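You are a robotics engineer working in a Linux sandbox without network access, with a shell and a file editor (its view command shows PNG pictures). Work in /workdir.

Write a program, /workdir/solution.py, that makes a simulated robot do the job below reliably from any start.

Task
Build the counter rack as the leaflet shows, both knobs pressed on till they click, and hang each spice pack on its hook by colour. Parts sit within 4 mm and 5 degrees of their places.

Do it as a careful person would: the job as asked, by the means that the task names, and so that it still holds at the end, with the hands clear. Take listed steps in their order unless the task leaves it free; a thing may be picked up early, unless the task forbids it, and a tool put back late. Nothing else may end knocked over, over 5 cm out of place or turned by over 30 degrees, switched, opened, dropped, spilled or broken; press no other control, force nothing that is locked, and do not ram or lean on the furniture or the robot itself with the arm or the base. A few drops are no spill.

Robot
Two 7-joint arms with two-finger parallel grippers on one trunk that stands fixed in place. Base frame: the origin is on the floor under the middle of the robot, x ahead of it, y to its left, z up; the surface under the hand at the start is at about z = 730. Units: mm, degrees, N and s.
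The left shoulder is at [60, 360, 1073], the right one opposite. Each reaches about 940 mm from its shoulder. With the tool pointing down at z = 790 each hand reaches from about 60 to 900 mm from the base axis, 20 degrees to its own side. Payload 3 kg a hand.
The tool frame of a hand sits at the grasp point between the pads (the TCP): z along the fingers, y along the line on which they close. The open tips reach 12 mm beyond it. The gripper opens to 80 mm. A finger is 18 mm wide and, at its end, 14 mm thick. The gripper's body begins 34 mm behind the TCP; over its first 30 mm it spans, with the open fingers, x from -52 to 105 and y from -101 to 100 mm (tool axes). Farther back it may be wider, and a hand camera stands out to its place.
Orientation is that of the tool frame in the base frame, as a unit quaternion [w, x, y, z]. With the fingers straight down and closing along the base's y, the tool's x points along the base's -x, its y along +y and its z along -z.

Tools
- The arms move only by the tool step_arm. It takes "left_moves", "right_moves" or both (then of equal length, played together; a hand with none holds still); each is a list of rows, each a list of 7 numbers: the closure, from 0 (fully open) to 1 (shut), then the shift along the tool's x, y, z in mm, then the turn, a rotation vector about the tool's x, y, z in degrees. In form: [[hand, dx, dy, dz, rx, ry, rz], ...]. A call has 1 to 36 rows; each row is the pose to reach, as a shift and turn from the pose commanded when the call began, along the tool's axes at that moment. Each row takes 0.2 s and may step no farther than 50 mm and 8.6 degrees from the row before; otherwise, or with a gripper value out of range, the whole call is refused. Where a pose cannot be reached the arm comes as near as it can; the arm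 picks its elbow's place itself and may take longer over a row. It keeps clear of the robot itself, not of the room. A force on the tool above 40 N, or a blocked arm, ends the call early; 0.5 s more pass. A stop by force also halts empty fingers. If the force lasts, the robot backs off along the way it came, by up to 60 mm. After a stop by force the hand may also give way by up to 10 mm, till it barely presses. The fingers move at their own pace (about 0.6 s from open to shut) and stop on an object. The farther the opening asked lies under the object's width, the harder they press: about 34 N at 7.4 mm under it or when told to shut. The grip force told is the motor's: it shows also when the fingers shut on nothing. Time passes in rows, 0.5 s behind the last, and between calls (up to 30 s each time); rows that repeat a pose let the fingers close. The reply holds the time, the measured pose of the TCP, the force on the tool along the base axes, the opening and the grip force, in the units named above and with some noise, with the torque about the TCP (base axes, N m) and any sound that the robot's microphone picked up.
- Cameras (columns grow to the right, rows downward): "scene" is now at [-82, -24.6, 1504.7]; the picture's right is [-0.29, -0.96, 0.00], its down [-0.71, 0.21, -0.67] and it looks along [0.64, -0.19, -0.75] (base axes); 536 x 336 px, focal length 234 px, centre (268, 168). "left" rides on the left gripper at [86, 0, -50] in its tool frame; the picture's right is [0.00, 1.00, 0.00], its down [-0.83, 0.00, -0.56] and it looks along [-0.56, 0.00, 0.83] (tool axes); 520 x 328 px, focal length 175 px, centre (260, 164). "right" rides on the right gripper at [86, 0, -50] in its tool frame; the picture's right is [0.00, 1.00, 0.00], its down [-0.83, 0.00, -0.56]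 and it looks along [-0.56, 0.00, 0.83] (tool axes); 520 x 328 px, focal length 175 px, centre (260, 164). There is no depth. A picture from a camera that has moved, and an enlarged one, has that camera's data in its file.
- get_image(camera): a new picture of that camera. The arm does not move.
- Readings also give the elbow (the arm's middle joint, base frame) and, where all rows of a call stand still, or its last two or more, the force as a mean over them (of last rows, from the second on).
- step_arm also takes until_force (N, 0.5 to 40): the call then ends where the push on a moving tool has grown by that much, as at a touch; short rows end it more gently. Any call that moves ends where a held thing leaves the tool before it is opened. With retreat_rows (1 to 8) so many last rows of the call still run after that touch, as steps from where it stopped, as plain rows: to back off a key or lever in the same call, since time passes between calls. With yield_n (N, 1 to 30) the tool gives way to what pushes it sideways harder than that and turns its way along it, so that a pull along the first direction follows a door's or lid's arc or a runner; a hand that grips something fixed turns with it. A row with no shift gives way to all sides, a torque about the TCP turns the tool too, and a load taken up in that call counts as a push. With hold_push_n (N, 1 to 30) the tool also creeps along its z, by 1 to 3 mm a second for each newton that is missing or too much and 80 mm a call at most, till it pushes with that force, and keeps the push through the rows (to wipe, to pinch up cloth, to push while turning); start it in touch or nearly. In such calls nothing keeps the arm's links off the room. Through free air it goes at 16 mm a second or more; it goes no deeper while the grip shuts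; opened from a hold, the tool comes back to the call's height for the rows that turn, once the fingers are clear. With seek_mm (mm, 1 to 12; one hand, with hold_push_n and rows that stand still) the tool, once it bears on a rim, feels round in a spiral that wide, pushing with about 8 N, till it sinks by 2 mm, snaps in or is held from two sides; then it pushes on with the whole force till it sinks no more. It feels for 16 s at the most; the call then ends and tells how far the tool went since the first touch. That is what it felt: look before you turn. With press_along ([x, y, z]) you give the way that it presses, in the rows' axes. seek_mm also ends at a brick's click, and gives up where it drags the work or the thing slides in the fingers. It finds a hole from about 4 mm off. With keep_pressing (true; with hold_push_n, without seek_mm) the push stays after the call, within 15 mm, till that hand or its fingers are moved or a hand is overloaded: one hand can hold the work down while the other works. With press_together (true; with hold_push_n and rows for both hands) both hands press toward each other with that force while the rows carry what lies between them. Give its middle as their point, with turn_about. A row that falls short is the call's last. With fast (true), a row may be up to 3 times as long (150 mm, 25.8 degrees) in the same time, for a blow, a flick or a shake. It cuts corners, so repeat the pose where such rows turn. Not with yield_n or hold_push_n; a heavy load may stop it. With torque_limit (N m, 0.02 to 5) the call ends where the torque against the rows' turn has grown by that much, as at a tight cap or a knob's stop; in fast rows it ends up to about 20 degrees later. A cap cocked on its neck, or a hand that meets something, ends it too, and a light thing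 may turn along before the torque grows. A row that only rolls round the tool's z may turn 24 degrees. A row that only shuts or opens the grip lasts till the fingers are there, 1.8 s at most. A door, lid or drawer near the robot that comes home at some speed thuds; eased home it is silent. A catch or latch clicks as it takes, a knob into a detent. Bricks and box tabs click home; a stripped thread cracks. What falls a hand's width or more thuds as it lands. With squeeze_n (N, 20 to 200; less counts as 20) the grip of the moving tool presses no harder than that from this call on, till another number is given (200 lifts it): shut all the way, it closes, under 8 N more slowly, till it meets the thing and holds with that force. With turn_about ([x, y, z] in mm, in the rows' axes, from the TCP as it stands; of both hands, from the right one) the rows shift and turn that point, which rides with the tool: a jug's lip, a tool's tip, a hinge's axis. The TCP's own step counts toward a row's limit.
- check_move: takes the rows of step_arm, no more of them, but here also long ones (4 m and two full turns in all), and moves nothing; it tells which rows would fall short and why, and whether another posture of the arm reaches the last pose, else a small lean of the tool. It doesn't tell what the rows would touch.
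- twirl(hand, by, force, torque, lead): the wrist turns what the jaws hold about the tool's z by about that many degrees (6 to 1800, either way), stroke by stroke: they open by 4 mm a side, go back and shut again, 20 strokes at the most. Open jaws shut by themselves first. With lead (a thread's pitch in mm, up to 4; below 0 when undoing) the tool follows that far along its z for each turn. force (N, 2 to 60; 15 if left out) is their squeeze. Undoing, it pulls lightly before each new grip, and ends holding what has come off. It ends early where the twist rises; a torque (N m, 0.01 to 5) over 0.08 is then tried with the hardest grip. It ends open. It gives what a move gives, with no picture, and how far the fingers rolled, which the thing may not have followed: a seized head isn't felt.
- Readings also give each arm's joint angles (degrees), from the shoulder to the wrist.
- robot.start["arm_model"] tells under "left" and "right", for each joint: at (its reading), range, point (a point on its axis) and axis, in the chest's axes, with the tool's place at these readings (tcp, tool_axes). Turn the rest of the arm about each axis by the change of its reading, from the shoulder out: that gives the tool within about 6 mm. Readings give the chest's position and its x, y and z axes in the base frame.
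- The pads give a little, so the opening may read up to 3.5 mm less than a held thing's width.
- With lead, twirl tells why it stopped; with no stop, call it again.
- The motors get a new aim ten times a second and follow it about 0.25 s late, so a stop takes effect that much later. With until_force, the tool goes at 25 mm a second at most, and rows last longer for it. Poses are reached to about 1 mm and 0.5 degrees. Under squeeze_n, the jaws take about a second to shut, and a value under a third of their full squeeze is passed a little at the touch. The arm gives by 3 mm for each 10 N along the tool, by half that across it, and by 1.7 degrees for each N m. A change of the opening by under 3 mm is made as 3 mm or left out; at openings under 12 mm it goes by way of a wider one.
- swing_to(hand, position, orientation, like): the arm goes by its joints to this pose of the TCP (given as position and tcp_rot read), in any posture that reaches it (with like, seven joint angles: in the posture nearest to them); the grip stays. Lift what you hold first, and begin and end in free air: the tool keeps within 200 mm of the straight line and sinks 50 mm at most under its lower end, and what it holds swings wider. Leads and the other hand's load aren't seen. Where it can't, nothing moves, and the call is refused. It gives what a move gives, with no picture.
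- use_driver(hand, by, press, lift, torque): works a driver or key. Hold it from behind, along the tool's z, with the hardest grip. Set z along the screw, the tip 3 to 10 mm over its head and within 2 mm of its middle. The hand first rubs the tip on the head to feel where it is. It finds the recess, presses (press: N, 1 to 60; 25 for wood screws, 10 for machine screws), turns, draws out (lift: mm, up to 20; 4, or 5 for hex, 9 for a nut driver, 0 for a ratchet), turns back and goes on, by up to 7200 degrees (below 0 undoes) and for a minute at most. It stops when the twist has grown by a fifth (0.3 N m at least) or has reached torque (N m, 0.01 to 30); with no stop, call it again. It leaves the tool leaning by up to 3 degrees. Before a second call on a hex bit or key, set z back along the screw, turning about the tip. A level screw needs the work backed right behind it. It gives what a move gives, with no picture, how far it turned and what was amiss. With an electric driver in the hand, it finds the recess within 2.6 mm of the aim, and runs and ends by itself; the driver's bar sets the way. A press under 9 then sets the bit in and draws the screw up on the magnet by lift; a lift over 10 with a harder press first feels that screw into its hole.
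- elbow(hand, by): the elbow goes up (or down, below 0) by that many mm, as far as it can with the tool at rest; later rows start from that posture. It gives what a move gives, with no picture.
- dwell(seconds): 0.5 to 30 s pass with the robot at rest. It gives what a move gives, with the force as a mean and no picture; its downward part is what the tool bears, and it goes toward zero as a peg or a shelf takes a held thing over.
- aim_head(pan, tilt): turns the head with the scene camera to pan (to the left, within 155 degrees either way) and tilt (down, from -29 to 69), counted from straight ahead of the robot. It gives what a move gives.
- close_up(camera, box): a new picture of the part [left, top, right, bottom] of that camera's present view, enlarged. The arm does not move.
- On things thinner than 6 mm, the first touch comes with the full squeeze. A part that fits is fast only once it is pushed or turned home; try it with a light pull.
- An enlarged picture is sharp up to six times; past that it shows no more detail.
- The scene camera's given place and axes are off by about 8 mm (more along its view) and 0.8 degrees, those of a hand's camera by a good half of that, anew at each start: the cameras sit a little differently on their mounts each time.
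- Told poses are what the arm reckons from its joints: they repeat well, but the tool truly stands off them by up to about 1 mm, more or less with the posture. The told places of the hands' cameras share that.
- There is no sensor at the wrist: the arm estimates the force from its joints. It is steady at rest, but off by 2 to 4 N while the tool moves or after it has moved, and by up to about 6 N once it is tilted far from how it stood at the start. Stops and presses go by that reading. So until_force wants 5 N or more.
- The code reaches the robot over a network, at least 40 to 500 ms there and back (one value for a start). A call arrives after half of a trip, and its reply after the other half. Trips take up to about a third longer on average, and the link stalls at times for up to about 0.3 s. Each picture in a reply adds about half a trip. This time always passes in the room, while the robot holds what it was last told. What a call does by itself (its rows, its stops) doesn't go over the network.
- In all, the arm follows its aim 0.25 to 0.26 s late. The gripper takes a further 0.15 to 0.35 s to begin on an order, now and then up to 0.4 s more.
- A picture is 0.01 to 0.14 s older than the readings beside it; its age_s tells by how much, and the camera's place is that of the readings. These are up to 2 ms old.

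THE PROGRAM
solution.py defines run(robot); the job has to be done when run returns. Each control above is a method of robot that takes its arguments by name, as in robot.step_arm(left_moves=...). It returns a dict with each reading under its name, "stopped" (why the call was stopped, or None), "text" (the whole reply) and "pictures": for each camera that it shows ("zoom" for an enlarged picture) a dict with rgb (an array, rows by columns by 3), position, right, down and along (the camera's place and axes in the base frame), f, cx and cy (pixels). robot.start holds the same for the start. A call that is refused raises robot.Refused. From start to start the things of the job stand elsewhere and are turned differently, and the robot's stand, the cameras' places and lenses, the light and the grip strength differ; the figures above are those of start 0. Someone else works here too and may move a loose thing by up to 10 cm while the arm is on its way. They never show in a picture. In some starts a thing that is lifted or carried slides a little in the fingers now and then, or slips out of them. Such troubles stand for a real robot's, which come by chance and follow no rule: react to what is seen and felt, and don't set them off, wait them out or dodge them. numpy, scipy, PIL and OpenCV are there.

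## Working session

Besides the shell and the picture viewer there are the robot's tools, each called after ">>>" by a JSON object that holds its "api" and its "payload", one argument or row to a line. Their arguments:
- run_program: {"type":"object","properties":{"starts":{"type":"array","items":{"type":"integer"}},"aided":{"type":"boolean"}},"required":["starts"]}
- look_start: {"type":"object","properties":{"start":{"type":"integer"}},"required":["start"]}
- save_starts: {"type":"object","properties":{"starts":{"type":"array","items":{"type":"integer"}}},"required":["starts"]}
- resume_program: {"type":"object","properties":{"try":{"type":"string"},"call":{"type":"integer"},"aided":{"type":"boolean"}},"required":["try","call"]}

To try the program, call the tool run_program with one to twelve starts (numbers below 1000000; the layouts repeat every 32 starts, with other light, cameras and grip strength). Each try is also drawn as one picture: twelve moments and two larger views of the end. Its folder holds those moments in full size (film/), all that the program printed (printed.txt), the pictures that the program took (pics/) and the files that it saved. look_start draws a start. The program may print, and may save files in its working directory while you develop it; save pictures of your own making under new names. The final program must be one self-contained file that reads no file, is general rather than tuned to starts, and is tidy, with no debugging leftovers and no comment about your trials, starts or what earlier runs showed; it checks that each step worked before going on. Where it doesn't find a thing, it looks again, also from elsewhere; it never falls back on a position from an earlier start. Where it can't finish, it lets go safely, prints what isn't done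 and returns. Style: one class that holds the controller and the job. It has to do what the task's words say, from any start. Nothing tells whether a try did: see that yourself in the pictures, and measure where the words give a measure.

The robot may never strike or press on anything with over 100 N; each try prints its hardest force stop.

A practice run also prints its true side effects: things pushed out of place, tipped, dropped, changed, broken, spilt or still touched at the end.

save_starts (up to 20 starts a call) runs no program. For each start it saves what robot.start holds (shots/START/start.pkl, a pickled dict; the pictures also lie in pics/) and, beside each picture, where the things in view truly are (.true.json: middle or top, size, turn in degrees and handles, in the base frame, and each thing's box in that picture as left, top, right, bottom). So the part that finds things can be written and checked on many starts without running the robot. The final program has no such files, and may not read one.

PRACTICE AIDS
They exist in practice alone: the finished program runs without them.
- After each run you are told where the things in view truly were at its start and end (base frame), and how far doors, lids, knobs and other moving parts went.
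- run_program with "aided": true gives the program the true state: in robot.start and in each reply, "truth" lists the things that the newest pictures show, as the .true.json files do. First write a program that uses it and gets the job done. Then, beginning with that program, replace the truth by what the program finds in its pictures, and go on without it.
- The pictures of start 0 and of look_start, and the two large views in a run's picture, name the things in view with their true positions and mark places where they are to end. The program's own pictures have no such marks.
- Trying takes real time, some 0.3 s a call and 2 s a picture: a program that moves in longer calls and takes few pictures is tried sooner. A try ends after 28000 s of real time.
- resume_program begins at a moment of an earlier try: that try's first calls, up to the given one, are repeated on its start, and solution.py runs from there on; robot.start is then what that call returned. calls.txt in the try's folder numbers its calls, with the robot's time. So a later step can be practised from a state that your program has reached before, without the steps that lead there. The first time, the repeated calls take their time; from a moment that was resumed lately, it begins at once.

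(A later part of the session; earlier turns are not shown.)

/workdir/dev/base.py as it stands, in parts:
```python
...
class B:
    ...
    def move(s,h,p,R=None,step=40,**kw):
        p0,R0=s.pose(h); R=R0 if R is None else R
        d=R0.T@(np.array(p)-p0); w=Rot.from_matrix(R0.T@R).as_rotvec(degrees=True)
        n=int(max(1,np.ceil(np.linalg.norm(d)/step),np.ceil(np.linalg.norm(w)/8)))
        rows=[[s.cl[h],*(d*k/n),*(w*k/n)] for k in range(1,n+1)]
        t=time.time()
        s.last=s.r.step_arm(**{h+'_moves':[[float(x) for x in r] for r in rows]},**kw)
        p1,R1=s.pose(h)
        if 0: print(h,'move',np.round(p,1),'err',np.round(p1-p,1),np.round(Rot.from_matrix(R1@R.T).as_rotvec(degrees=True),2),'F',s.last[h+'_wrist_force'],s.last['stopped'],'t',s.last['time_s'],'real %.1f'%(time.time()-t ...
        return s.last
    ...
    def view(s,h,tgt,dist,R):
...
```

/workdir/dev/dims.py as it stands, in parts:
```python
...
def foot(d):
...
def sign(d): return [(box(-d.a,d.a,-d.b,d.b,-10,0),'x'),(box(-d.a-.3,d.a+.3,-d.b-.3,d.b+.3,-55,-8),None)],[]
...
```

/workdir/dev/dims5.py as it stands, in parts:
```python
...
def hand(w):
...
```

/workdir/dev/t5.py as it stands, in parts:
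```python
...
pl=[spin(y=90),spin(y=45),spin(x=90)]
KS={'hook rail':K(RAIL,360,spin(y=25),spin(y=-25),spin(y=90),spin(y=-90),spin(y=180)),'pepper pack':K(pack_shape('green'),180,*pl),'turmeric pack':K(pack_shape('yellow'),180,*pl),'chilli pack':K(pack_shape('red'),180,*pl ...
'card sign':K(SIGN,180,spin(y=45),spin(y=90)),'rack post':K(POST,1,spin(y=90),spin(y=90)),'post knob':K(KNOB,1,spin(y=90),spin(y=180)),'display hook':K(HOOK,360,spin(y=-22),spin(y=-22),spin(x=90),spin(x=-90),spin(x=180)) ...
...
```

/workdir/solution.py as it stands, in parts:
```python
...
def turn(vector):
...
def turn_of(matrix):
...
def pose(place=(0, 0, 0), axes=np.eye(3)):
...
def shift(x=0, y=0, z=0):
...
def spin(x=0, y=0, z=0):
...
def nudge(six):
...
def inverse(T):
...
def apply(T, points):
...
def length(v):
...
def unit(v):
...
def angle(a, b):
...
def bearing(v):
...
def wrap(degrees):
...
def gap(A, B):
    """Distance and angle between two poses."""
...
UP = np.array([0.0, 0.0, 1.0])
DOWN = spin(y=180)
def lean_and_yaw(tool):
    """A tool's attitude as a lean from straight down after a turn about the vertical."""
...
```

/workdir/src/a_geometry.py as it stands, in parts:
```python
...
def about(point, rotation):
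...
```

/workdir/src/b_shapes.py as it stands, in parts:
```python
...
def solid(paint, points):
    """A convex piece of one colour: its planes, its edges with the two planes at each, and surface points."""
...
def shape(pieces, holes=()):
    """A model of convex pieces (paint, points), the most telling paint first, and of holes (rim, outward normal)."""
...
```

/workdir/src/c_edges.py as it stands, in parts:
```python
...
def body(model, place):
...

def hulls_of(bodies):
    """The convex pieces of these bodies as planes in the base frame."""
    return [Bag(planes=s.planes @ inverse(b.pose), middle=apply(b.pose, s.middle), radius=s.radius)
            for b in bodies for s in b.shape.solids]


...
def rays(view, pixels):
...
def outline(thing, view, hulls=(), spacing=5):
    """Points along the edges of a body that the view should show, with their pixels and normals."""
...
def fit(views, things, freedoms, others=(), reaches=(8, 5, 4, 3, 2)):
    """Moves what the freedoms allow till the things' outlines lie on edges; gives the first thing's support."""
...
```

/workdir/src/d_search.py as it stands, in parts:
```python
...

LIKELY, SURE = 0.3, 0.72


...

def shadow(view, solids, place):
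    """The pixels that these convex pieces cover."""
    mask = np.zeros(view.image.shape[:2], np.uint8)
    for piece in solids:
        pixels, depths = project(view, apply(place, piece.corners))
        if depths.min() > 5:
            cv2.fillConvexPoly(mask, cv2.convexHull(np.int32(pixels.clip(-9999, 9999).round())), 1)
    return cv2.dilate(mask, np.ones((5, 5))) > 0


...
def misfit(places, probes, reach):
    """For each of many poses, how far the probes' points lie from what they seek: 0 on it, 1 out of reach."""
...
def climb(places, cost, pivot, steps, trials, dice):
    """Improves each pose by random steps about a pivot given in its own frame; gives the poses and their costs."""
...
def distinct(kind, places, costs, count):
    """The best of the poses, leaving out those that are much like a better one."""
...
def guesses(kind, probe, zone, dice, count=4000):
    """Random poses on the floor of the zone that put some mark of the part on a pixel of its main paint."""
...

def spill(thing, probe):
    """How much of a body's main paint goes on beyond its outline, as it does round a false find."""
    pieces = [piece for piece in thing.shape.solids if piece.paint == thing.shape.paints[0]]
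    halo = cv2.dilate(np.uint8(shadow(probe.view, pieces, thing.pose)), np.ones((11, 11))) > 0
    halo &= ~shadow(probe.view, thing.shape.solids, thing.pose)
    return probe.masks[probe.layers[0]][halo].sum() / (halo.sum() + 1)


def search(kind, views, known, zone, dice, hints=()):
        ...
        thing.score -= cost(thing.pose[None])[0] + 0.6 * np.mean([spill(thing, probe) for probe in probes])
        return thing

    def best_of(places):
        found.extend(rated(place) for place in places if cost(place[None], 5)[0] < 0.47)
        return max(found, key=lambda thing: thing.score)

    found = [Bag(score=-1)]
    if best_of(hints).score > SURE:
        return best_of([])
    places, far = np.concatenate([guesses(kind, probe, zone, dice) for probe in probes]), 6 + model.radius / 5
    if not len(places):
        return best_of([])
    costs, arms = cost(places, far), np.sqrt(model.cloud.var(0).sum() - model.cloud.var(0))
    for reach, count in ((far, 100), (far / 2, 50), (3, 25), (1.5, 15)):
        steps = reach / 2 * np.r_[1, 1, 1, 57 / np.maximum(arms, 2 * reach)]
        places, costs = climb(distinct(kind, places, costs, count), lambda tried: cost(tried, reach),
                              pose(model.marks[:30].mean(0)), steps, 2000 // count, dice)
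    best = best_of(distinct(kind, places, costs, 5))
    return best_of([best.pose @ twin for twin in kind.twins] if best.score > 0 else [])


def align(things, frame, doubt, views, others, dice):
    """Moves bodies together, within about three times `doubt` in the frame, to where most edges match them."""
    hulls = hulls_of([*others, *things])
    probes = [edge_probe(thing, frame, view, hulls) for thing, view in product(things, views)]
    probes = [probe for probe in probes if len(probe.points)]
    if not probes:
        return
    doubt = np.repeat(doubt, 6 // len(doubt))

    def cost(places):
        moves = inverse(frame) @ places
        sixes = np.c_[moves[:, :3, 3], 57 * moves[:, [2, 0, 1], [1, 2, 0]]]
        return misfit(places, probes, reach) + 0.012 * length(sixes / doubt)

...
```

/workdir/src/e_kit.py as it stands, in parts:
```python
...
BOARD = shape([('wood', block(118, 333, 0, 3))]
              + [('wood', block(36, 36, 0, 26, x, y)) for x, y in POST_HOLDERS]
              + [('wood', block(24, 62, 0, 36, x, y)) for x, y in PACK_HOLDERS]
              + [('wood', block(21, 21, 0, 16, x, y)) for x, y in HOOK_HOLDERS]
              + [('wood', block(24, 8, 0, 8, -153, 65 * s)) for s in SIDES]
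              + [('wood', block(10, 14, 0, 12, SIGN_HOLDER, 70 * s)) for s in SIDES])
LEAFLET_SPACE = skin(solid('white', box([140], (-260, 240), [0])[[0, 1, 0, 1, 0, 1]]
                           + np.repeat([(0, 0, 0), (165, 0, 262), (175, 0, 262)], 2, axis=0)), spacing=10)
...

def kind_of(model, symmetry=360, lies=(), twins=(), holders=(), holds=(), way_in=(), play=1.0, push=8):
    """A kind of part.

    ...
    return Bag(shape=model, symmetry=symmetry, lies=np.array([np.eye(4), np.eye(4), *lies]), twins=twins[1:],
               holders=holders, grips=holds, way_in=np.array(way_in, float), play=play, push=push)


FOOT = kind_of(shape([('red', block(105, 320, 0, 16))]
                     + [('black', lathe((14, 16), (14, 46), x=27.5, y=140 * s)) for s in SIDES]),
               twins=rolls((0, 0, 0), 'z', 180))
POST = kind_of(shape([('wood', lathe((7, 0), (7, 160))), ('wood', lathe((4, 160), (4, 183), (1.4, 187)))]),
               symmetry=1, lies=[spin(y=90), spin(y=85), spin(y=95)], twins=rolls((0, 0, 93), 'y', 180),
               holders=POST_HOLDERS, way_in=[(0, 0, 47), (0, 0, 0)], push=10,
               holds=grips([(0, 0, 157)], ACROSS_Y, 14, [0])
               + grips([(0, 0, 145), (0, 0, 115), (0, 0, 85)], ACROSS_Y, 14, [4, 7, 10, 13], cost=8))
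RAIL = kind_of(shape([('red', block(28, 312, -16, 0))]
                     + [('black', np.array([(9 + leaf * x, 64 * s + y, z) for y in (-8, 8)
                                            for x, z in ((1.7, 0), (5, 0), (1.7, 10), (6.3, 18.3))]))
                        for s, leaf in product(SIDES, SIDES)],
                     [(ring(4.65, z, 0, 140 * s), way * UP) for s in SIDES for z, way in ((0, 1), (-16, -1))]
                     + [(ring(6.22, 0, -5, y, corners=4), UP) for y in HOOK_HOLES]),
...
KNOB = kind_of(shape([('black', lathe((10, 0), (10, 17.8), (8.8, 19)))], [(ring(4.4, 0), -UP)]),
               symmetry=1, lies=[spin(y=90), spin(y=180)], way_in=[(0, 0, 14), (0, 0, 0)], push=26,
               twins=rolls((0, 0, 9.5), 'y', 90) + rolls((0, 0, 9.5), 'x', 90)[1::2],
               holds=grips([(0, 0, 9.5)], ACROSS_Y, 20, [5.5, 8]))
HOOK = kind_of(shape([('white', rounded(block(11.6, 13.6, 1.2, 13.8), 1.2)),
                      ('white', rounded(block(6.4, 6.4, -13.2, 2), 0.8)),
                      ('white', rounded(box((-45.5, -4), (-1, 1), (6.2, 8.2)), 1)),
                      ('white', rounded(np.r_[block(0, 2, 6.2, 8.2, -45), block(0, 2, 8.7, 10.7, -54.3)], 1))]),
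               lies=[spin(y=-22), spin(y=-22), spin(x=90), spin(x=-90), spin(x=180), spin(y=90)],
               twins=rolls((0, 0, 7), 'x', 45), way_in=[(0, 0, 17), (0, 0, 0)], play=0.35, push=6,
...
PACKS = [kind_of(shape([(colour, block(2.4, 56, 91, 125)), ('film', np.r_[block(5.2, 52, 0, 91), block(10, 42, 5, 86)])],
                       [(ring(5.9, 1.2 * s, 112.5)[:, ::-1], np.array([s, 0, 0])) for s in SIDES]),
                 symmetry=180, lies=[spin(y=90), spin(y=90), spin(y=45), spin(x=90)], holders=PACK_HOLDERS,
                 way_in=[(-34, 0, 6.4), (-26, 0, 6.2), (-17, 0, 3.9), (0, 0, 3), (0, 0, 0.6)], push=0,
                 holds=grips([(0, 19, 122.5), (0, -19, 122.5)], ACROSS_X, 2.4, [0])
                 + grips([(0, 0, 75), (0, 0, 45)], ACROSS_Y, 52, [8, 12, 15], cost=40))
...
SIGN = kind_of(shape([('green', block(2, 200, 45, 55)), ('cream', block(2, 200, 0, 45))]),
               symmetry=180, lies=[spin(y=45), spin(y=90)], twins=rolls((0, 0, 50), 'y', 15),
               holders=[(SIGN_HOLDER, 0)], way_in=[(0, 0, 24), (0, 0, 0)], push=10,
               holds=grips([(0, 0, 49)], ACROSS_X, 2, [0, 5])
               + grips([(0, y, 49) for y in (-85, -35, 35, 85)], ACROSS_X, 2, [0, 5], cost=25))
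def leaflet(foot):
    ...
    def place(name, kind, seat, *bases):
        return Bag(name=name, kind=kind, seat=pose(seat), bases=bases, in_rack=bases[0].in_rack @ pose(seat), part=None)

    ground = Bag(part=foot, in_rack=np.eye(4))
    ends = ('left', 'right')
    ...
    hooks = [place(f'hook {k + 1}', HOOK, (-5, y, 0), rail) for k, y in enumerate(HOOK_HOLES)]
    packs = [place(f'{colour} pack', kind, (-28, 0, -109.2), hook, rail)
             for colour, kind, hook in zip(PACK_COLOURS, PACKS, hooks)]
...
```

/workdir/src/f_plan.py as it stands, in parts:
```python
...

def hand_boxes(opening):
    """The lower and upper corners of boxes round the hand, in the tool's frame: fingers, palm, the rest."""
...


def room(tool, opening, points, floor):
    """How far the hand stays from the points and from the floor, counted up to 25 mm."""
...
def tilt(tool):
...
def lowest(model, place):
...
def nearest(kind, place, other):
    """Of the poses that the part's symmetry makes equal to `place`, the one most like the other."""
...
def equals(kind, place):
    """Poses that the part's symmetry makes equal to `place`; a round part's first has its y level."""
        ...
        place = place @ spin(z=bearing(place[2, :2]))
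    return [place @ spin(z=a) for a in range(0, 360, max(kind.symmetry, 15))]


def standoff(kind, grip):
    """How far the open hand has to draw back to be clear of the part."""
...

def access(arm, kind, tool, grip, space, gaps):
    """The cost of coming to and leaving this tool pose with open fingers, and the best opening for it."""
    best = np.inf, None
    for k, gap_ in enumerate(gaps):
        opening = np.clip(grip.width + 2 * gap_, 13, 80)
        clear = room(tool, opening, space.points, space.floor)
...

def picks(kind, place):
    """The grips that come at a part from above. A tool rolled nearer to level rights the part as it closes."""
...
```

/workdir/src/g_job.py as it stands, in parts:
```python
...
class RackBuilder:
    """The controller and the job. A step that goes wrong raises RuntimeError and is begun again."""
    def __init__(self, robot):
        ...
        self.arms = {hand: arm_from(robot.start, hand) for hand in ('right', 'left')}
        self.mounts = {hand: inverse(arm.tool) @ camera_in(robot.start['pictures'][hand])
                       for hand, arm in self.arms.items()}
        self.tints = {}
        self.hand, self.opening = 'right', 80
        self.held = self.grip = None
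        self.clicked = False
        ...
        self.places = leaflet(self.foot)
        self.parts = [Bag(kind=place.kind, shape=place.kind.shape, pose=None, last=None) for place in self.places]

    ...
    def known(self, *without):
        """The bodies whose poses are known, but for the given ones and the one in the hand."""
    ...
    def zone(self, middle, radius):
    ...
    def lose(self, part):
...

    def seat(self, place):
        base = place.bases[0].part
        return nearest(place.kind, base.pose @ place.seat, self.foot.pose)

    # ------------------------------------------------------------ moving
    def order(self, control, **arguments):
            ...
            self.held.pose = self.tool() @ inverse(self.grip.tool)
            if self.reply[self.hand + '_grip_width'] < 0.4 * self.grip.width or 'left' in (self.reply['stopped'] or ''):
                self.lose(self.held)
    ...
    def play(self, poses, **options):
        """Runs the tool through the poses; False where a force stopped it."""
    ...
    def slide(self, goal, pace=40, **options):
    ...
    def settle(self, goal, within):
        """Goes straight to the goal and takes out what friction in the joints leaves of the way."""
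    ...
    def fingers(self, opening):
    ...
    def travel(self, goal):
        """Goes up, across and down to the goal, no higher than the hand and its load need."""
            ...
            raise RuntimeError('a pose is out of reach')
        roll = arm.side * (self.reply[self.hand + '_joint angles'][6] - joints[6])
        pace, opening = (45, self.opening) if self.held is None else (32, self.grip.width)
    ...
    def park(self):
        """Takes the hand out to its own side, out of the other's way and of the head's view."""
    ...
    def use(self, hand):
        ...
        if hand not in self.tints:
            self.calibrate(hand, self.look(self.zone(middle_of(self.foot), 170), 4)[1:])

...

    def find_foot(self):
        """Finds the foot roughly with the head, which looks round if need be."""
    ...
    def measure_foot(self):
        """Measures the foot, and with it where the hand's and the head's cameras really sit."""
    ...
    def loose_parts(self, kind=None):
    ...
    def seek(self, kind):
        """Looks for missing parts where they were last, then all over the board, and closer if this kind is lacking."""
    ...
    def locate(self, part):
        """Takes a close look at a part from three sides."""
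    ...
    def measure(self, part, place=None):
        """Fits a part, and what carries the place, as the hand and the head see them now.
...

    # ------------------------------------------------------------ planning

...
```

```bash
cd /workdir && python - <<'E'
s=open('src/g_job.py').read()
s=s[:s.index("    # ------------------------------------------------------------ planning")]
s=s.replace('''    def seat(self, place):
        base = place.bases[0].part
        return nearest(place.kind, base.pose @ place.seat, self.foot.pose)
''','''    def seat(self, place, base=None, offset=0):
        """The pose of a part in its place, or by an offset short of it, with the place's base at the given pose."""
        base = place.bases[0].part.pose if base is None else base
        return pose(apply(base, place.seat + offset), self.foot.pose) @ shift(z=-place.kind.bearing)
''')
s=s.replace('''        self.hand, self.opening = 'right', 80
''','''        self.hand = self.main = 'right'
        self.opening = 80
''')
s+='''    # ------------------------------------------------------------ handling a part

    def plan(self, part, place):
        """The cheapest way to take a part into the place or, with no place, to lay it down for a better grip."""
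        space = self.space(part)
        if place:
            endings = seatings(part.kind, self.seat(place))
        else:
            endings = restings(part.kind, space, self.board.pose, self.arms[self.main])
        space = Bag(points=space.points, floor=min(space.floor, lowest(part.shape, part.pose) + 1))
        return handling(part, self.arms, self.main, space, endings)

    def take(self, plan):
        """Checks from just above that the part is still there, and grips it."""
        part, tool = plan.part, plan.take.tool
        on_part, back = inverse(part.pose) @ tool, shift(z=-standoff(part.kind, plan.grip.tool))
        self.use(plan.hand)
        self.opening = plan.take.opening
        self.travel(tool @ back)
        if self.measure(part)[0] < 0.5:
            self.lose(part)
            raise RuntimeError('the part is no longer where it was seen')
        tool = part.pose @ on_part
        self.settle(tool @ back, 1.2)
        self.slide(tool, 5, until_force=8)
        if gap(self.tool(), tool)[0] > 4:
            raise RuntimeError('the fingers met something on the way to the part')
        self.fingers(0)
        if not max(0.8, plan.grip.width - 4) < self.reply[self.hand + '_grip_width'] < plan.grip.width + 1.5:
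            self.fingers(plan.take.opening)
            raise RuntimeError('the fingers did not close on the part as planned')
        self.held, self.grip = part, Bag(**vars(plan.grip))

    def release(self, opening):
        part, self.held = self.held, None
        self.fingers(opening)
        self.slide(self.tool() @ shift(z=-standoff(part.kind, self.grip.tool)), 12)

    def lay_down(self, give):
        self.travel(shift(z=25) @ give.tool)
        self.slide(give.tool, 3, until_force=6)
        self.release(give.opening)

    def aim(self, place):
        """Measures how the held part sits in the fingers and where its place is; gives the tool's way in."""
        part = self.held
        for _ in range(3):
            share, base = self.measure(part, place)
            if share > 0.45:
                self.grip.tool = inverse(part.pose) @ self.tool()
                return [nearest(part.kind, self.seat(place, base, offset), part.pose) @ self.grip.tool
                        for offset in part.kind.way_in]
            self.slide(shift(-10, 0, 10) @ self.tool())
        raise RuntimeError('the part is not seen clearly in the fingers')

    def insert(self, place):
        """Brings the held part into its place, aiming anew wherever it catches."""
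        kind = place.kind
        for attempt in range(5):
            for _ in range(4):
                way = self.aim(place)
                close = max(gap(self.tool(), way[0])) < 3
                self.settle(way[0], kind.play)
                if close:
                    break
            if self.press(kind, way[-1], feel=attempt > 1) if kind.push else self.thread(way):
                return
            self.slide(way[0], 5)
        raise RuntimeError('the part does not go into its place')

    def press(self, kind, home, feel):
        """Lowers the held part till it bears; True if it is then home, and has clicked where it has to."""
        self.clicked = False
        if feel:
            self.play([self.tool()] * 3, hold_push_n=kind.push, seek_mm=3, press_along=(-self.tool()[2, :3]).tolist())
            home = shift(z=home[2, 3] - self.tool()[2, 3]) @ self.tool()
        self.slide(shift(z=-1.5 - 0.35 * kind.push) @ home, 2 if kind.way_in[0, 2] > 30 else 1.2, until_force=kind.push)
        return self.clicked if kind is KNOB else self.tool()[2, 3] - home[2, 3] < 2

    def thread(self, way):
        """Leads the held pack over the tip of its hook and along it."""
        return self.play([step for a, b in zip(way, way[1:]) for step in line(a, b, 3)], until_force=6)

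    def recover(self):
        """After a mishap: lays down what is still in the hand and draws the hand back."""
        try:
            if self.held is not None:
                kind, arm, space = self.held.kind, self.arms[self.hand], self.space()
                gives = restings(kind, space, self.board.pose, self.arms[self.main])(arm, self.grip)
                give = best_end(arm, kind, self.grip, gives, space)
                if give.cost < np.inf:
                    self.lay_down(give)
        except (RuntimeError, self.robot.Refused):
            self.slide(shift(z=30) @ self.tool(), 10)
        if self.held is None:
            self.slide(self.tool() @ shift(z=-30), 10)

    # ------------------------------------------------------------ the job

    def attempt(self, place):
        """One go at a place: fetches a part for it and puts it in, or lays it down better."""
        self.use(self.main)
        self.seek(place.kind)
        parts = [part for part in self.loose_parts(place.kind) if part.pose is not None]
        if not parts:
            raise RuntimeError('its part is not to be found')
        part = min(parts, key=lambda part: length(middle_of(part) - self.seat(place)[:3, 3])
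                   + 2 * angle(part.pose[:3, 2], UP) + 100 * part.tries)
        part.tries += 1
        self.locate(part)
        plan = self.plan(part, place)
        if plan.cost > DETOUR:
            detour = self.plan(part, None)
            if detour.cost + DETOUR / 2 < plan.cost:
                self.take(detour)
                return self.lay_down(detour.give)
        if plan.cost == np.inf:
            raise RuntimeError('the hand cannot get at its part')
        self.take(plan)
        hover = self.seat(place, offset=place.kind.way_in[0] + 20 * unit(place.kind.way_in[0]))
        self.travel(hover @ inverse(self.seat(place)) @ plan.give.tool)
        self.insert(place)
        self.release(plan.give.opening)
        place.part = part
        if self.offset(place) > 0.7:
            self.inspect(place)

    def inspect(self, place):
        """Looks at a placed part from several sides, and frees the place if the part is not right in it."""
        part = place.part
        self.locate(part)
        seat, middle = nearest(part.kind, self.seat(place), part.pose), pose(part.shape.middle)
        distance, twist = gap(seat @ middle, part.pose @ middle)
        if distance > 3.3 or twist > 4.3:
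            place.part = None
            raise RuntimeError('its part does not sit right')

    def persist(self, step, done, tries):
        """Repeats a step till it is done; gives the last trouble if it never is."""
        trouble = 'no good grip was reached'
        for _ in range(tries):
            if done():
                break
            try:
                if self.held is not None:
                    raise RuntimeError('a part could not be laid down')
                step()
            except (RuntimeError, self.robot.Refused) as mishap:
                trouble = str(mishap)
                self.recover()
        return None if done() else trouble

    def prepare(self):
        for self.hand in self.arms:
            self.park()
        self.find_foot()
        self.hand = self.main = min(self.arms, key=lambda hand: length(self.arms[hand].points[0] - middle_of(self.foot)))
        self.measure_foot()

    def build(self):
        trouble = self.persist(self.prepare, lambda: 'scene' in self.tints, 3)
        for place in self.places:
            trouble = trouble or self.persist(lambda: self.attempt(place), lambda: place.part is not None, 10)
        self.park()
        if trouble:
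            print(f'Not done ({trouble}):', ', '.join(place.name for place in self.places if place.part is None))
        else:
            print('The rack is built and the packs hang on it.')


def run(robot):
    RackBuilder(robot).build()
'''
s=s.replace("pose=None, last=None) for place in self.places]","pose=None, last=None, tries=0)\n                      for place in self.places]")
open('src/g_job.py','w').write(s)

s=open('src/f_plan.py').read()
s=s[:s.index('def picks(')]
s+='''def cheapest(options, surcharge, margin):
    """The option that costs about the least with its surcharge, which is slow to work out."""
    best = Bag(cost=np.inf)
    for option in sorted(options, key=lambda option: option.cost):
        if option.cost + margin > best.cost:
            break
        option = Bag(**vars(option))
        option.cost += surcharge(option)
        if option.cost < best.cost:
            best = option
    return best


def best_end(arm, kind, grip, choices, space):
    """The best of the tool poses at which to take or to leave a part, with the fingers' opening for it."""
    def surcharge(choice):
        cost, choice.opening = access(arm, kind, choice.tool, grip, space)
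        return cost

    return cheapest(choices, surcharge, 11)


def takings(kind, places, grip):
    """Tool poses that come at a part from above. A tool rolled nearer to level rights the part as it closes."""
    choices = []
    for tool in places @ grip.tool:
        if tool[2, 2] < -0.55 and abs(tool[2, 1]) < (0.1 if kind.symmetry == 1 else 0.72):
            roll = 90 - angle(tool[:3, 1], UP)
            for eased in np.unique(np.minimum([0, 12, 24], abs(roll)) // 4 * 4):
                level = tool @ about((0, 0, 6), spin(x=np.sign(roll) * eased))
                choices.append(Bag(tool=level, cost=1.2 * eased + tilt(level) ** 2 / 70))
    return choices if choices and room(grip.tool, grip.width + 4, kind.shape.cloud, -np.inf) > 1 else []


def seatings(kind, seat):
    """Gives the function that lists the tool poses at which a grip has the part in its seat."""
    places = equals(kind, seat)

    def endings(arm, grip):
        lean = tilt(seat @ grip.tool)
        return [Bag(tool=tool, cost=lean ** 2 / 35) for tool in places @ grip.tool] if grip.firm and lean < 95 else []

    return endings


def restings(kind, space, board, main):
    """Gives the function that lists tool poses for laying a part down: upright, in the open, in the main arm's reach."""
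    spots = apply(board, box((-175, -145, -115), range(-160, 400, 40), [0]))
    openness = space.tree.query(spots + 15 * UP)[0].clip(0, 80) + space.tree.query(spots + 170 * UP)[0] / 2

    def endings(arm, grip):
        reach = [np.abs(length((spots - each.points[0])[:, :2]) - 510).clip(130) for each in (arm, main)]
        costs = (sum(reach) / 2 - openness) / 3
        choices = []
        for (cost, lean), yaw in product(leans(kind, grip, space.floor), range(0, 360, 45)):
            tool = spin(z=yaw) @ lean
            marks = apply(tool @ inverse(grip.tool), kind.shape.marks)
            moves = (spots - (marks.min(0) + marks.max(0)) / 2) * [1, 1, 0]
            marks = marks + moves[:, None]
            fits = apply(inverse(board), marks)[..., 0].min(1) > -212
            fits &= space.tree.query(marks, distance_upper_bound=15)[0].min(1) > 14
            choices += [Bag(tool=pose(moves[k]) @ tool, cost=cost + costs[k] - costs.min())
                        for k in np.argsort(costs + 999 * ~fits)[:3] if fits[k]]
        return choices

    return endings


def leans(kind, grip, floor):
    """The best leans and heights of the tool for setting a part down: the more upright and the less dropped the better."""
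    low, high = hand_boxes(min(80, grip.width + 10)).transpose(1, 0, 2)
    options = []
    for pitch, roll in product(range(-52, 53, 4), (-40, -20, -10, 0, 10, 20, 40)):
        tool = DOWN @ spin(x=roll) @ spin(y=pitch)
        place = tool @ inverse(grip.tool)
        touching = floor - lowest(kind.shape, place)
        clear = floor - (np.minimum(low * tool[2, :3], high * tool[2, :3]).sum(1) - np.repeat([1.5, 4], [6, 7])).min()
        cost = 2 * angle(place[:3, 2], UP) + 3 * max(0, clear - touching) + tilt(tool) ** 2 / 90
        options.append((cost, shift(z=max(touching, clear)) @ tool))
    return sorted(options, key=lambda option: option[0])[:4:3]


def handling(part, arms, main, space, endings):
    """The best hand and grip for a part, with the tool poses at which to take it and to give it up."""
    kind, places, options = part.kind, equals(part.kind, part.pose), []
    for grip in kind.grips:
        takes = takings(kind, places, grip)
        options += [Bag(part=part, hand=hand, grip=grip, takes=takes,
                        cost=grip.cost + min(take.cost for take in takes) + 90 * (hand != main)) for hand in arms if takes]

    def surcharge(option):
        arm = arms[option.hand]
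        option.take = best_end(arm, kind, option.grip, option.takes, space)
        if option.take.cost == np.inf:
            return np.inf
        option.give = best_end(arm, kind, option.grip, endings(arm, option.grip), space)
        return option.take.cost - min(take.cost for take in option.takes) + option.give.cost

    return cheapest(options, surcharge, 24)


'''
s=s.replace("def access(arm, kind, tool, grip, space, gaps):","def access(arm, kind, tool, grip, space):")
s=s.replace("for k, gap_ in enumerate(gaps):\n        opening = np.clip(grip.width + 2 * gap_, 13, 80)","for k, spare in enumerate((18, 10, 6)):\n        opening = np.clip(grip.width + spare, 13, 80)")
s=s.replace("return [place @ spin(z=a) for a in range(0, 360, max(kind.symmetry, 15))]","return np.array([place @ spin(z=a) for a in range(0, 360, max(kind.symmetry, 15))])")
s=s.replace('''def hand_boxes(''','''DETOUR = 200


def line(start, goal, pace):
    """Poses along the straight way to the goal."""
    distance, twist = gap(start, goal)
    count = int(np.ceil(max(distance / pace, twist / min(8, pace)) - 1e-3))
    six = np.r_[apply(inverse(start), goal[:3, 3]), turn_of(inverse(start) @ goal)]
    return [start @ nudge(six * k / count) for k in range(1, count + 1)]


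def arc(arm, start, goal, roll, pace):
    """Poses along a way round the shoulder to the goal, on which the last joint turns the tool by about `roll`."""
    ends = []
    for end in (start, goal):
        away, (lean, yaw) = end[:3, 3] - arm.points[0], lean_and_yaw(end)
        ends.append(np.r_[length(away[:2]), away[2], bearing(away), yaw, lean])
    change = ends[1] - ends[0]
    change[3] = change[2] + roll + wrap(change[3] - change[2] - roll)
    distance = length(np.r_[change[:2], np.radians(change[2]) * max(ends[0][0], ends[1][0])])
    count = int(max(distance / pace, (abs(change[3]) + length(change[4:])) / 8)) + 1
    steps = ends[0] + np.outer(np.arange(1, count + 1) / count, change)
    return [pose(arm.points[0] + turn((0, 0, heading)) @ (radius, 0, height), spin(*lean) @ spin(z=yaw) @ DOWN)
            for radius, height, heading, yaw, *lean in steps]


def station(mount, spot, yaw, pitch, height):
    """The tool pose from which the hand's camera, at this height over the spot, sees it clear of the fingers."""
    tool = spin(z=yaw) @ spin(y=pitch) @ DOWN
    camera = tool @ mount @ spin(x=-7)
    return pose(spot + camera[:3, 2] * height / camera[2, 2] - camera[:3, 3], tool)


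def hand_boxes(''',1)
open('src/f_plan.py','w').write(s)

s=open('src/e_kit.py').read()
s=s.replace("play=1.0, push=8):","play=1.0, push=8, bearing=0):").replace("play=play, push=push)","play=play, push=push, bearing=bearing)")
s=s.replace("push=0,\n","push=0, bearing=116.3,\n")
s=s.replace("seat=pose(seat), bases=bases, in_rack=bases[0].in_rack @ pose(seat), part=None)","seat=np.array(seat, float), bases=bases, part=None)")
s=s.replace("Bag(part=foot, in_rack=np.eye(4))","Bag(part=foot)").replace("(-28, 0, -109.2)","(-28, 0, 7.2)")
open('src/e_kit.py','w').write(s)

s=open('src/c_edges.py').read()
s=s.replace('''def hulls_of(''','''def screen(pieces, place):
    """A body that only hides things."""
    return body(Bag(solids=[solid('white', points) for points in pieces]), place)


def middle_of(thing):
    return apply(thing.pose, thing.shape.middle)


def camera_in(picture):
    u, _, v = np.linalg.svd(np.c_[picture['right'], picture['down'], picture['along']])
    return pose(picture['position'], u @ v)


def hulls_of(''',1)
open('src/c_edges.py','w').write(s)

s=open('src/d_search.py').read()
s=s.replace("LIKELY, SURE = 0.3, 0.72\n","LIKELY, SURE = 0.3, 0.68\nUSUAL_TINT = 0.12, -0.26\n")
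s=s.replace('''def shadow(''','''def red_patches(view, height):
    """The middles of the large red patches that would lie within reach at this height, the largest first."""
    _, _, sizes, pixels = cv2.connectedComponentsWithStats(cv2.erode(np.uint8(view.paints['red']), np.ones((5, 5))))
    eye, ways = view.pose[:3, 3], rays(view, pixels)
    spots = eye + ways * ((height - eye[2]) / np.minimum(ways[:, 2], -0.01))[:, None]
    return [spots[k] for k in np.argsort(-sizes[:, 4]) if k and sizes[k, 4] > 40 and length(spots[k, :2]) < 1100][:5]


def shadow(''',1)
s=s.replace("others, dice):\n    \"\"\"Moves","others, dice, coarse=1):\n    \"\"\"Moves").replace("return misfit(places, probes, reach) + 0.012","return misfit(places, probes, reach * coarse) + 0.012")
s=s.replace('''    if best_of(hints).score > SURE:
        return best_of([])
    places, far = np.concatenate([guesses(kind, probe, zone, dice) for probe in probes]), 6 + model.radius / 5
    if not len(places):
        return best_of([])
    costs, arms = cost(places, far), np.sqrt(model.cloud.var(0).sum() - model.cloud.var(0))
    for reach, count in ((far, 100), (far / 2, 50), (3, 25), (1.5, 15)):
        steps = reach / 2 * np.r_[1, 1, 1, 57 / np.maximum(arms, 2 * reach)]
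        places, costs = climb(distinct(kind, places, costs, count), lambda tried: cost(tried, reach),
                              pose(model.marks[:30].mean(0)), steps, 2000 // count, dice)
    best = best_of(distinct(kind, places, costs, 5))
    return''','''    best = best_of(hints)
    if best.score < SURE:
        places = np.concatenate([guesses(kind, probe, zone, dice) for probe in probes])
        best = best_of(winnow(kind, places, cost, dice) if len(places) else [])
    return''')
s=s.replace('''def spill(''','''def winnow(kind, places, cost, dice):
    """Narrows many rough poses down to a few good and unlike ones."""
    model = kind.shape
    far, arms = 6 + model.radius / 5, np.sqrt(model.cloud.var(0).sum() - model.cloud.var(0))
    costs = cost(places, far)
    for reach, count in ((far, 100), (far / 2, 50), (3, 25), (1.5, 15)):
        steps = reach / 2 * np.r_[1, 1, 1, 57 / np.maximum(arms, 2 * reach)]
        places, costs = climb(distinct(kind, places, costs, count), lambda tried: cost(tried, reach),
                              pose(model.marks[:30].mean(0)), steps, 2000 // count, dice)
    return distinct(kind, places, costs, 5)


def spill(''',1)
open('src/d_search.py','w').write(s)
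E
cat > dev/debug.py <<'E'


# ================================================================ practice only
import pickle, time, traceback, functools, os
from PIL import Image
np.set_printoptions(precision=1, suppress=True, linewidth=200)
_LOG = open('log.txt', 'w'); _T0 = time.time(); _S = Bag(me=None, n=0, calls=0, events=[])
NAMES = {id(k): n for k, n in zip([FOOT, POST, RAIL, KNOB, HOOK, SIGN, *PACKS], ['foot', 'post', 'rail', 'knob', 'hook', 'sign', 'pepper', 'turmeric', 'chilli', 'cinnamon'])}
SHAPES = {id(k.shape): NAMES[id(k)] for k in [FOOT, POST, RAIL, KNOB, HOOK, SIGN, *PACKS]}; SHAPES[id(BOARD)] = 'board'
def L(*a): print(f'{time.time()-_T0:4.0f} c{_S.calls}', *a, file=_LOG, flush=True)
def P(T):
    if T is None: return 'None'
    T = inverse(_S.me.board.pose) @ T
    return f"{T[:3,3]}{Rotation.from_matrix(T[:3,:3]).as_euler('ZYX', degrees=True)}".replace('  ', ' ')
def TP(T):
    T = inverse(_S.me.board.pose) @ T; l, y = lean_and_yaw(T); return f"{T[:3,3]} y{y:.0f} l{l[:2].round()}"
def six(T): return np.r_[T[:3, 3], turn_of(T)]
def sheet(name, views, things, others):
    _S.n += 1; ims = []
    for v in views:
        im = np.uint8(255 * (v.image.clip(0, 255) / 255) ** .7)
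        for k, t in enumerate(things):
            for p in outline(t, v, hulls_of([*others, *things]), 3).pixels:
                x, y = np.round(p).astype(int); im[y, x] = [(0, 255, 255), (255, 0, 255), (0, 255, 0), (0, 0, 255)][k % 4]
        ims.append(im if len(v.cover) > 1 else im[::-1, ::-1])
    Image.fromarray(np.hstack(ims)).save(f'd{_S.n:03}_{name}.jpg', quality=92, subsampling=0); return f'd{_S.n:03}'
def dump(name, views, bodies, **more):
    pickle.dump(dict(views=[dict(png=cv2.imencode('.png', v.rgb)[1], **{k: x for k, x in vars(v).items() if k not in ('image', 'edges', 'paints', 'rgb', 'cover')}, cover=[([s.corners for s in c.shape.solids], c.pose) for c in v.cover]) for v in views],
                     bodies=[(SHAPES[id(b.shape)], b.pose) for b in bodies], tints=_S.me.tints, **more), open(f'{name}.pkl', 'wb'))
def wrapm(name):
    def deco(f):
        old = getattr(RackBuilder, name); setattr(RackBuilder, name, lambda self, *a, **k: f(old, self, *a, **k))
    return deco
def wrapf(name):
    def deco(f):
        old = globals()[name]; globals()[name] = lambda *a, **k: f(old, *a, **k)
    return deco
@wrapf('view_of')
def _(old, pic, *a):
    v = old(pic, *a); v.rgb = np.asarray(pic['rgb']); return v
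@wrapm('shoot')
def _(old, s, cam, *a, **k):
    _S.calls += 1; v = old(s, cam, *a, **k); v.camera = cam; return v
@wrapm('order')
def _(old, s, control, **k):
    _S.calls += 1
    try: old(s, control, **k)
    finally:
        r = s.reply; heard = r['text'].partition('heard')[2].split('\n')[0]
        if r['stopped'] or heard or control == 'elbow' or 'seek_mm' in k: L('   ', control, k.get('by', ''), (r['stopped'] or '')[:70], heard, r[s.hand + '_wrist_force'], TP(s.tool()))
@wrapf('fit')
def _(old, views, things, freedoms, others=(), **k):
    q = old(views, things, freedoms, others, **k); _S.fit = (views, things, others); return q
@wrapm('look')
def _(old, s, zone, n):
    _S.views = old(s, zone, n); return _S.views
@wrapm('calibrate')
def _(old, s, cam, views, *f):
    b = s.mounts[cam]
    try: old(s, cam, views, *f)
    finally: L('calibrate', cam, len(views), six(inverse(b) @ s.mounts[cam]), six(s.foot.pose), np.multiply(100, s.tints.get(cam, 0)))
@wrapm('find_foot')
def _(old, s):
    old(s); L('foot', six(s.foot.pose))
@wrapf('search')
def _(old, kind, views, known, zone, dice, hints=()):
    f = old(kind, views, known, zone, dice, hints); _S.found = f
    if f.score > .2: L('  search', NAMES[id(kind)], f'{f.score:.2f}', P(f.pose))
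    return f
@wrapm('survey')
def _(old, s, zone, *a):
    K = [body(b.shape, b.pose) for b in s.known()]; old(s, zone, *a); n = sheet('survey', _S.views, s.known()[1:], [s.board]); dump(n, _S.views, K, zone=zone)
    L('survey', n, apply(inverse(s.board.pose), zone.middle), 'missing', [NAMES[id(p.kind)] for p in s.parts if p.pose is None])
@wrapm('locate')
def _(old, s, part):
    h = part.pose; zone = s.zone(middle_of(part), part.shape.radius + 25); _S.found = None
    try: old(s, part)
    finally:
        if _S.found:
            n = sheet('locate', _S.views, [_S.found] if _S.found.score > -1 else [], s.known(part)); dump(n, _S.views, s.known(part), zone=zone, kind=NAMES[id(part.kind)], hint=h); L('locate', n, NAMES[id(part.kind)])
@wrapm('lose')
def _(old, s, part):
    L('  lose', NAMES[id(part.kind)], P(part.pose)); old(s, part)
@wrapm('measure')
def _(old, s, part, place=None):
    b = part.pose; q, base = old(s, part, place); n = sheet('measure', *_S.fit); bases = [x.part for x in place.bases] if place else []
    dump(n, _S.fit[0], [body(part.shape, b), *bases, *_S.fit[2]], nb=len(bases), tool=s.tool(), held=part is s.held, result=part.pose)
    F = s.tool() if part is s.held else pose(middle_of(part)); M = pose(apply(bases[0].pose, place.seat)) if place else None
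    L('  measure', n, f'{q:.2f}', 'hand' if part is s.held else 'free', six(inverse(F) @ part.pose @ inverse(b) @ F), 'base', six(inverse(M) @ base @ inverse(bases[0].pose) @ M) if place else '')
    return q, base
@wrapm('offset')
def _(old, s, place):
    o = old(s, place); p = place.part; m = pose(p.shape.middle); L('  offset', f'{o:.2f}', six(inverse(nearest(p.kind, s.seat(place), p.pose) @ m) @ p.pose @ m)); return o
@wrapm('plan')
def _(old, s, part, place):
    t = time.process_time(); p = old(s, part, place)
    L('plan', place and place.name, f'{p.cost:.0f} {time.process_time()-t:.1f}s', *((p.hand, 'w', p.grip.width, TP(p.take.tool), p.take.opening, f'{p.take.cost:.0f}', '->', TP(p.give.tool), p.give.opening, f'{p.give.cost:.0f}') if p.cost < np.inf else ())); return p
@wrapm('fingers')
def _(old, s, w):
    old(s, w)
    if w == 0: L('  grip', s.reply[s.hand + '_grip_width'], s.reply[s.hand + '_wrist_force'], np.round(s.reply[s.hand + '_joint angles']))
@wrapm('press')
def _(old, s, kind, home, feel):
    a = s.tool()[:3, 3] - home[:3, 3]; r = old(s, kind, home, feel); L('  press', r, feel, 'from', a, 'to', s.tool()[:3, 3] - home[:3, 3], s.reply[s.hand + '_wrist_force'])
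    if not r: _S.events.append('miss ' + NAMES[id(kind)])
    return r
@wrapm('thread')
def _(old, s, way):
    r = old(s, way); L('  thread', r, s.tool()[:3, 3] - way[-1][:3, 3], s.reply[s.hand + '_wrist_force']); return r
@wrapm('lay_down')
def _(old, s, give):
    _S.events.append('laid ' + NAMES[id(s.held.kind)] + ' ' + s.hand[0]); old(s, give)
@wrapm('attempt')
def _(old, s, place):
    L('=====', place.name)
    pickle.dump(dict(mounts=s.mounts, tints=s.tints, hand=s.hand, opening=s.opening, foot=s.foot.pose, board=s.board.pose, arms=s.arms, lenses={k: {**p, 'rgb': np.asarray(p['rgb']).shape} for k, p in s.robot.start['pictures'].items()},
                     parts=[(p.pose, p.last, p.tries) for p in s.parts], places=[[k for k, p in enumerate(s.parts) if p is pl.part] for pl in s.places]), open(f'state_{_S.calls}.pkl', 'wb'))
    if len(_S.events) > MAXEV: raise KeyError('too many events')
    try: old(s, place)
    except Exception as e:
        L('TROUBLE', repr(e)); _S.events.append(f'{place.name}: {e}'[:60].replace('the ', '')); raise
MAXEV = 12
def run(robot):
    _S.me = s = RackBuilder(robot)
    try: s.build()
    except Exception: print(traceback.format_exc()[-900:])
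    print(f'{time.time()-_T0:.0f}s cpu {time.process_time():.0f}', '; '.join(_S.events))
E
cat > mk.sh <<'E'
#!/bin/sh
# mk.sh [debug|final] [extra files]
cd /workdir; m=$1; shift
cat src/*.py > solution.py
[ "$m" = debug ] && cat dev/debug.py "$@" >> solution.py
python -m py_compile solution.py && wc -l solution.py
E
chmod +x mk.sh; ./mk.sh debug; cd /tmp && time python -c "exec(open('/workdir/solution.py').read())
for k in (POST,RAIL,KNOB,HOOK,PACKS[0],SIGN): print(len(k.grips),len(k.shape.cloud),len(k.shape.edges))
print(len(BOARD.cloud),len(FOOT.shape.cloud),len(LEAFLET_SPACE))"
```

```text
1589 solution.py
624 725 224
480 2148 188
96 114 168
624 180 528
384 829 96
480 816 24
9158 5574 2501
real	0m1.675s
user	0m1.583s
sys	0m0.147s
```

>>> {"api": "run_program", "payload": {
  "starts": [0]
}}

```text
start 0: the program ran to its end; ended at 48 s after 36 calls; force stops 2, the hardest at 40 N; side effects: none; picture: runs/008_start0/film.png
truly, at the start (base frame, mm): rack post middle [620.0, -65.0, 833.0], turned -90.0 degrees; rack post middle [620.0, -495.0, 833.0], turned -90.0 degrees; hook rail middle [396.0, -280.0, 765.0], turned -90.0 degrees; display hook middle [531.0, -55.0, 756.0], turned -90.0 degrees; pepper pack middle [460.0, -520.0, 802.0], turned -90.0 degrees; display hook middle [445.0, 26.0, 745.0], turned 13.0 degrees; turmeric pack middle [550.0, -520.0, 802.0], turned -90.0 degrees; display hook middle [556.0, 0.0, 753.0], turned -36.0 degrees; chilli pack middle [460.0, -608.0, 802.0], turned -90.0 degrees; display hook middle [506.0, 136.0, 745.0], turned -115.0 degrees; cinnamon pack middle [550.0, -608.0, 802.0], turned -90.0 degrees; card sign middle [655.0, -280.0, 767.0], turned -90.0 degrees; post knob middle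 [393.0, -25.0, 750.0], turned 77.0 degrees; post knob middle [331.0, -415.0, 750.0], turned -167.0 degrees; kitchen scale tare button middle [664.0, 345.0, 779.0], slid to -0.0 (shut 0.0, open 2.0); rack foot middle [548.0, -280.0, 763.0], turned -90.0 degrees
truly, at the end (base frame, mm): rack post middle [620.0, -65.0, 833.0], turned -90.0 degrees; rack post middle [620.0, -495.0, 833.0], turned -90.0 degrees; hook rail middle [396.0, -280.0, 765.0], turned -90.0 degrees; display hook middle [531.0, -55.0, 756.0], turned -90.0 degrees; pepper pack middle [460.0, -520.0, 802.0], turned -90.0 degrees; display hook middle [445.0, 26.0, 745.0], turned 13.0 degrees; turmeric pack middle [550.0, -520.0, 802.0], turned -90.0 degrees; display hook middle [556.0, 0.0, 753.0], turned -36.0 degrees; chilli pack middle [460.0, -608.0, 802.0], turned -90.0 degrees; display hook middle [506.0, 136.0, 745.0], turned -115.0 degrees; cinnamon pack middle [550.0, -608.0, 802.0], turned -90.0 degrees; card sign middle [655.0, -280.0, 767.0], turned -90.0 degrees; post knob middle [393.0, -25.0, 750.0], turned 77.0 degrees; post knob middle [331.0, -415.0, 750.0], turned -167.0 degrees
truly, parts that move: kitchen scale tare button slides from 0 (shut) to 2 (open) mm: -0 at the start, -0 to -0 on the way, -0 at the end
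ld(s, zone, *a); n = sheet('survey', _S.views, s.known()[1:], [s.board]); dump(n, _S.views, K, zone=zone)
                                                                          ~~~~~^^^^^^^^^^^^^^^^^^^^^^^^^^^^^^^^^^^^^^^^^^^^^^
  File "solution.py", line 1488, in sheet
    Image.fromarray(np.hstack(ims)).save(f'd{_S.n:03}_{name}.jpg', quality=92, subsampling=0); return f'd{_S.n:03}'
                    ~~~~~~~~~^^^^^
    return _nx.concatenate(arrs, 1, dtype=dtype, casting=casting)
           ~~~~~~~~~~~~~~~^^^^^^^^^^^^^^^^^^^^^^^^^^^^^^^^^^^^^^^
ValueError: all the input array dimensions except for the concatenation axis must match exactly, but along dimension 0, the array at index 0 has size 336 and the array at index 1 has size 328

77s cpu 15 left post: hand met something; left post: hand met something; left post: all input array dimensions except for con
```

```bash
cd /workdir/runs/008_start0 && cat log.txt; cut -c1-150 calls.txt | sed -n 18,40p
```

```text
  12 c6   search foot 0.49 [ 500.4 -273.6  51. ][7.5 7.9 8.7]
  15 c8   search foot 0.53 [ 510.3 -276.5  39.7][6.2 6.9 7.4]
  15 c8 foot [ 542.8 -290.3  740.     0.     0.     6.2]
  45 c22 calibrate right 7 [-2.1 -1.1 -4.4 -0.4 -0.4 -0.5] [ 546.2 -279.5  742.2   -0.     0.     0.2] [ 21.7 -30.3]
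  48 c23     step_arm  stopped in row 4 (right hand): the arm was blocked (hand on something   [0.3, -0.7, -0.3] [173.2 -82.5 363.8] y158 l[0. 0.]
  49 c24     swing_to  stopped (right hand): the arm was blocked (hand on something outside);  [-0.5, -1.1, -0.7] [166.7 -98.1 365.1] y152 l[-0.  1.]
  50 c25 calibrate scene 1 [  2.1   2.2 -15.8   0.2  -0.5  -0.6] [ 546.2 -279.5  742.2   -0.     0.     0.2] [ 13.6 -26.6]
  50 c25 ===== left post
  53 c27     step_arm  stopped in row 2 (right hand): the force on the tool passed its limit   [-0.1, 0.0, -1.7] [ 167.  -119.1  365. ] y151 l[-1.  1.]
  53 c27 TROUBLE RuntimeError('the hand met something')
  54 c28     step_arm  stopped in row 2 (right hand): the arm was blocked (hand on something   [1.0, -1.3, 0.3] [ 164.9 -118.3  365.1] y151 l[-1.  1.]
  54 c28 ===== left post
  56 c30     step_arm  stopped in row 3 (right hand): the force on the tool passed its limit   [-0.9, 0.2, -0.7] [ 165.2 -168.6  368.2] y150 l[-2.  0.]
  56 c30 TROUBLE RuntimeError('the hand met something')
  57 c31     step_arm  stopped in row 2 (right hand): the arm was blocked (hand on something   [0.1, -1.2, 0.0] [ 163.2 -167.7  368.3] y150 l[-2.  1.]
  57 c31 ===== left post
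  68 c36   search pepper 0.56 [ -86.7 -238.4  0.7][-179.6  0.6  -1.1]
  68 c36   search turmeric 0.45 [  5.9 -240.3  -0.1][ 0.3 -2.2 0.1]
  69 c36   search chilli 0.45 [ -86.5 -333.5  0. ][ 0. -0.8 -2.5]
  69 c36   search cinnamon 0.56 [  5.6 -329.2  0. ][ 0.6 -2. -0.4]
  70 c36   search post 0.54 [ 72.1 -215.9  0.4][-2.9 -0. -0.2]
  70 c36   search hook 0.22 [ 176.3 -214.7  11.5][ -63.9  30.4 -179.9]
  71 c36   search hook 0.24 [ 176.1 -215.2  12.7][-64.2 30.1 175.9]
  71 c36   search hook 0.28 [ 176.1 -214.6  11.2][-76.9 22.3 175.7]
  71 c36   search hook 0.28 [ 176.7 -215.  12.5][-68.2 29.3 161.7]
  72 c36   search knob 0.74 [-216.7 -134.8  0.4][-3.1 0.7 -0.5]
  72 c36   search knob 0.54 [ 10.5 -261.6  3.9][-175.4  64.8  -6.8]
  73 c36   search turmeric 0.50 [  9.7 -242.5  0.1][ 0.1 -4.4 -0.9]
  74 c36   search chilli 0.45 [ -86.5 -333.5  0. ][ 0. -0.8 -2.5]
  75 c36   search hook 0.24 [ 174.9 -215.8  12.2][-60.2 30.2 177.4]
  76 c36   search hook 0.21 [ 173.1 -204.4  2.9][-79.1 82.5 10. ]
  76 c36   search hook 0.26 [ 176.6 -214.8  12.2][-64.7 30.2 176.3]
  77 c36   search hook 0.28 [ 176.2 -214.7  12.1][-64.5 30. 178.5]
  77 c36 TROUBLE ValueError('all the input array dimensions except for the concatenation axis must match exactly, but along dimension 0, the array at index 0 has size 336 and the array at index 1 has size 328')
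18 26.6 s close_up
19 30.2 s step_arm
20 30.4 s close_up
21 32.0 s step_arm
22 32.2 s close_up
23 34.8 s step_arm
24 36.1 s swing_to
25 36.4 s close_up
26 36.9 s close_up
27 38.0 s step_arm
28 39.0 s step_arm
29 39.3 s close_up
30 40.5 s step_arm
31 41.5 s step_arm
32 41.8 s close_up
33 44.1 s step_arm
34 44.3 s close_up
35 47.4 s step_arm
36 47.6 s close_up
```

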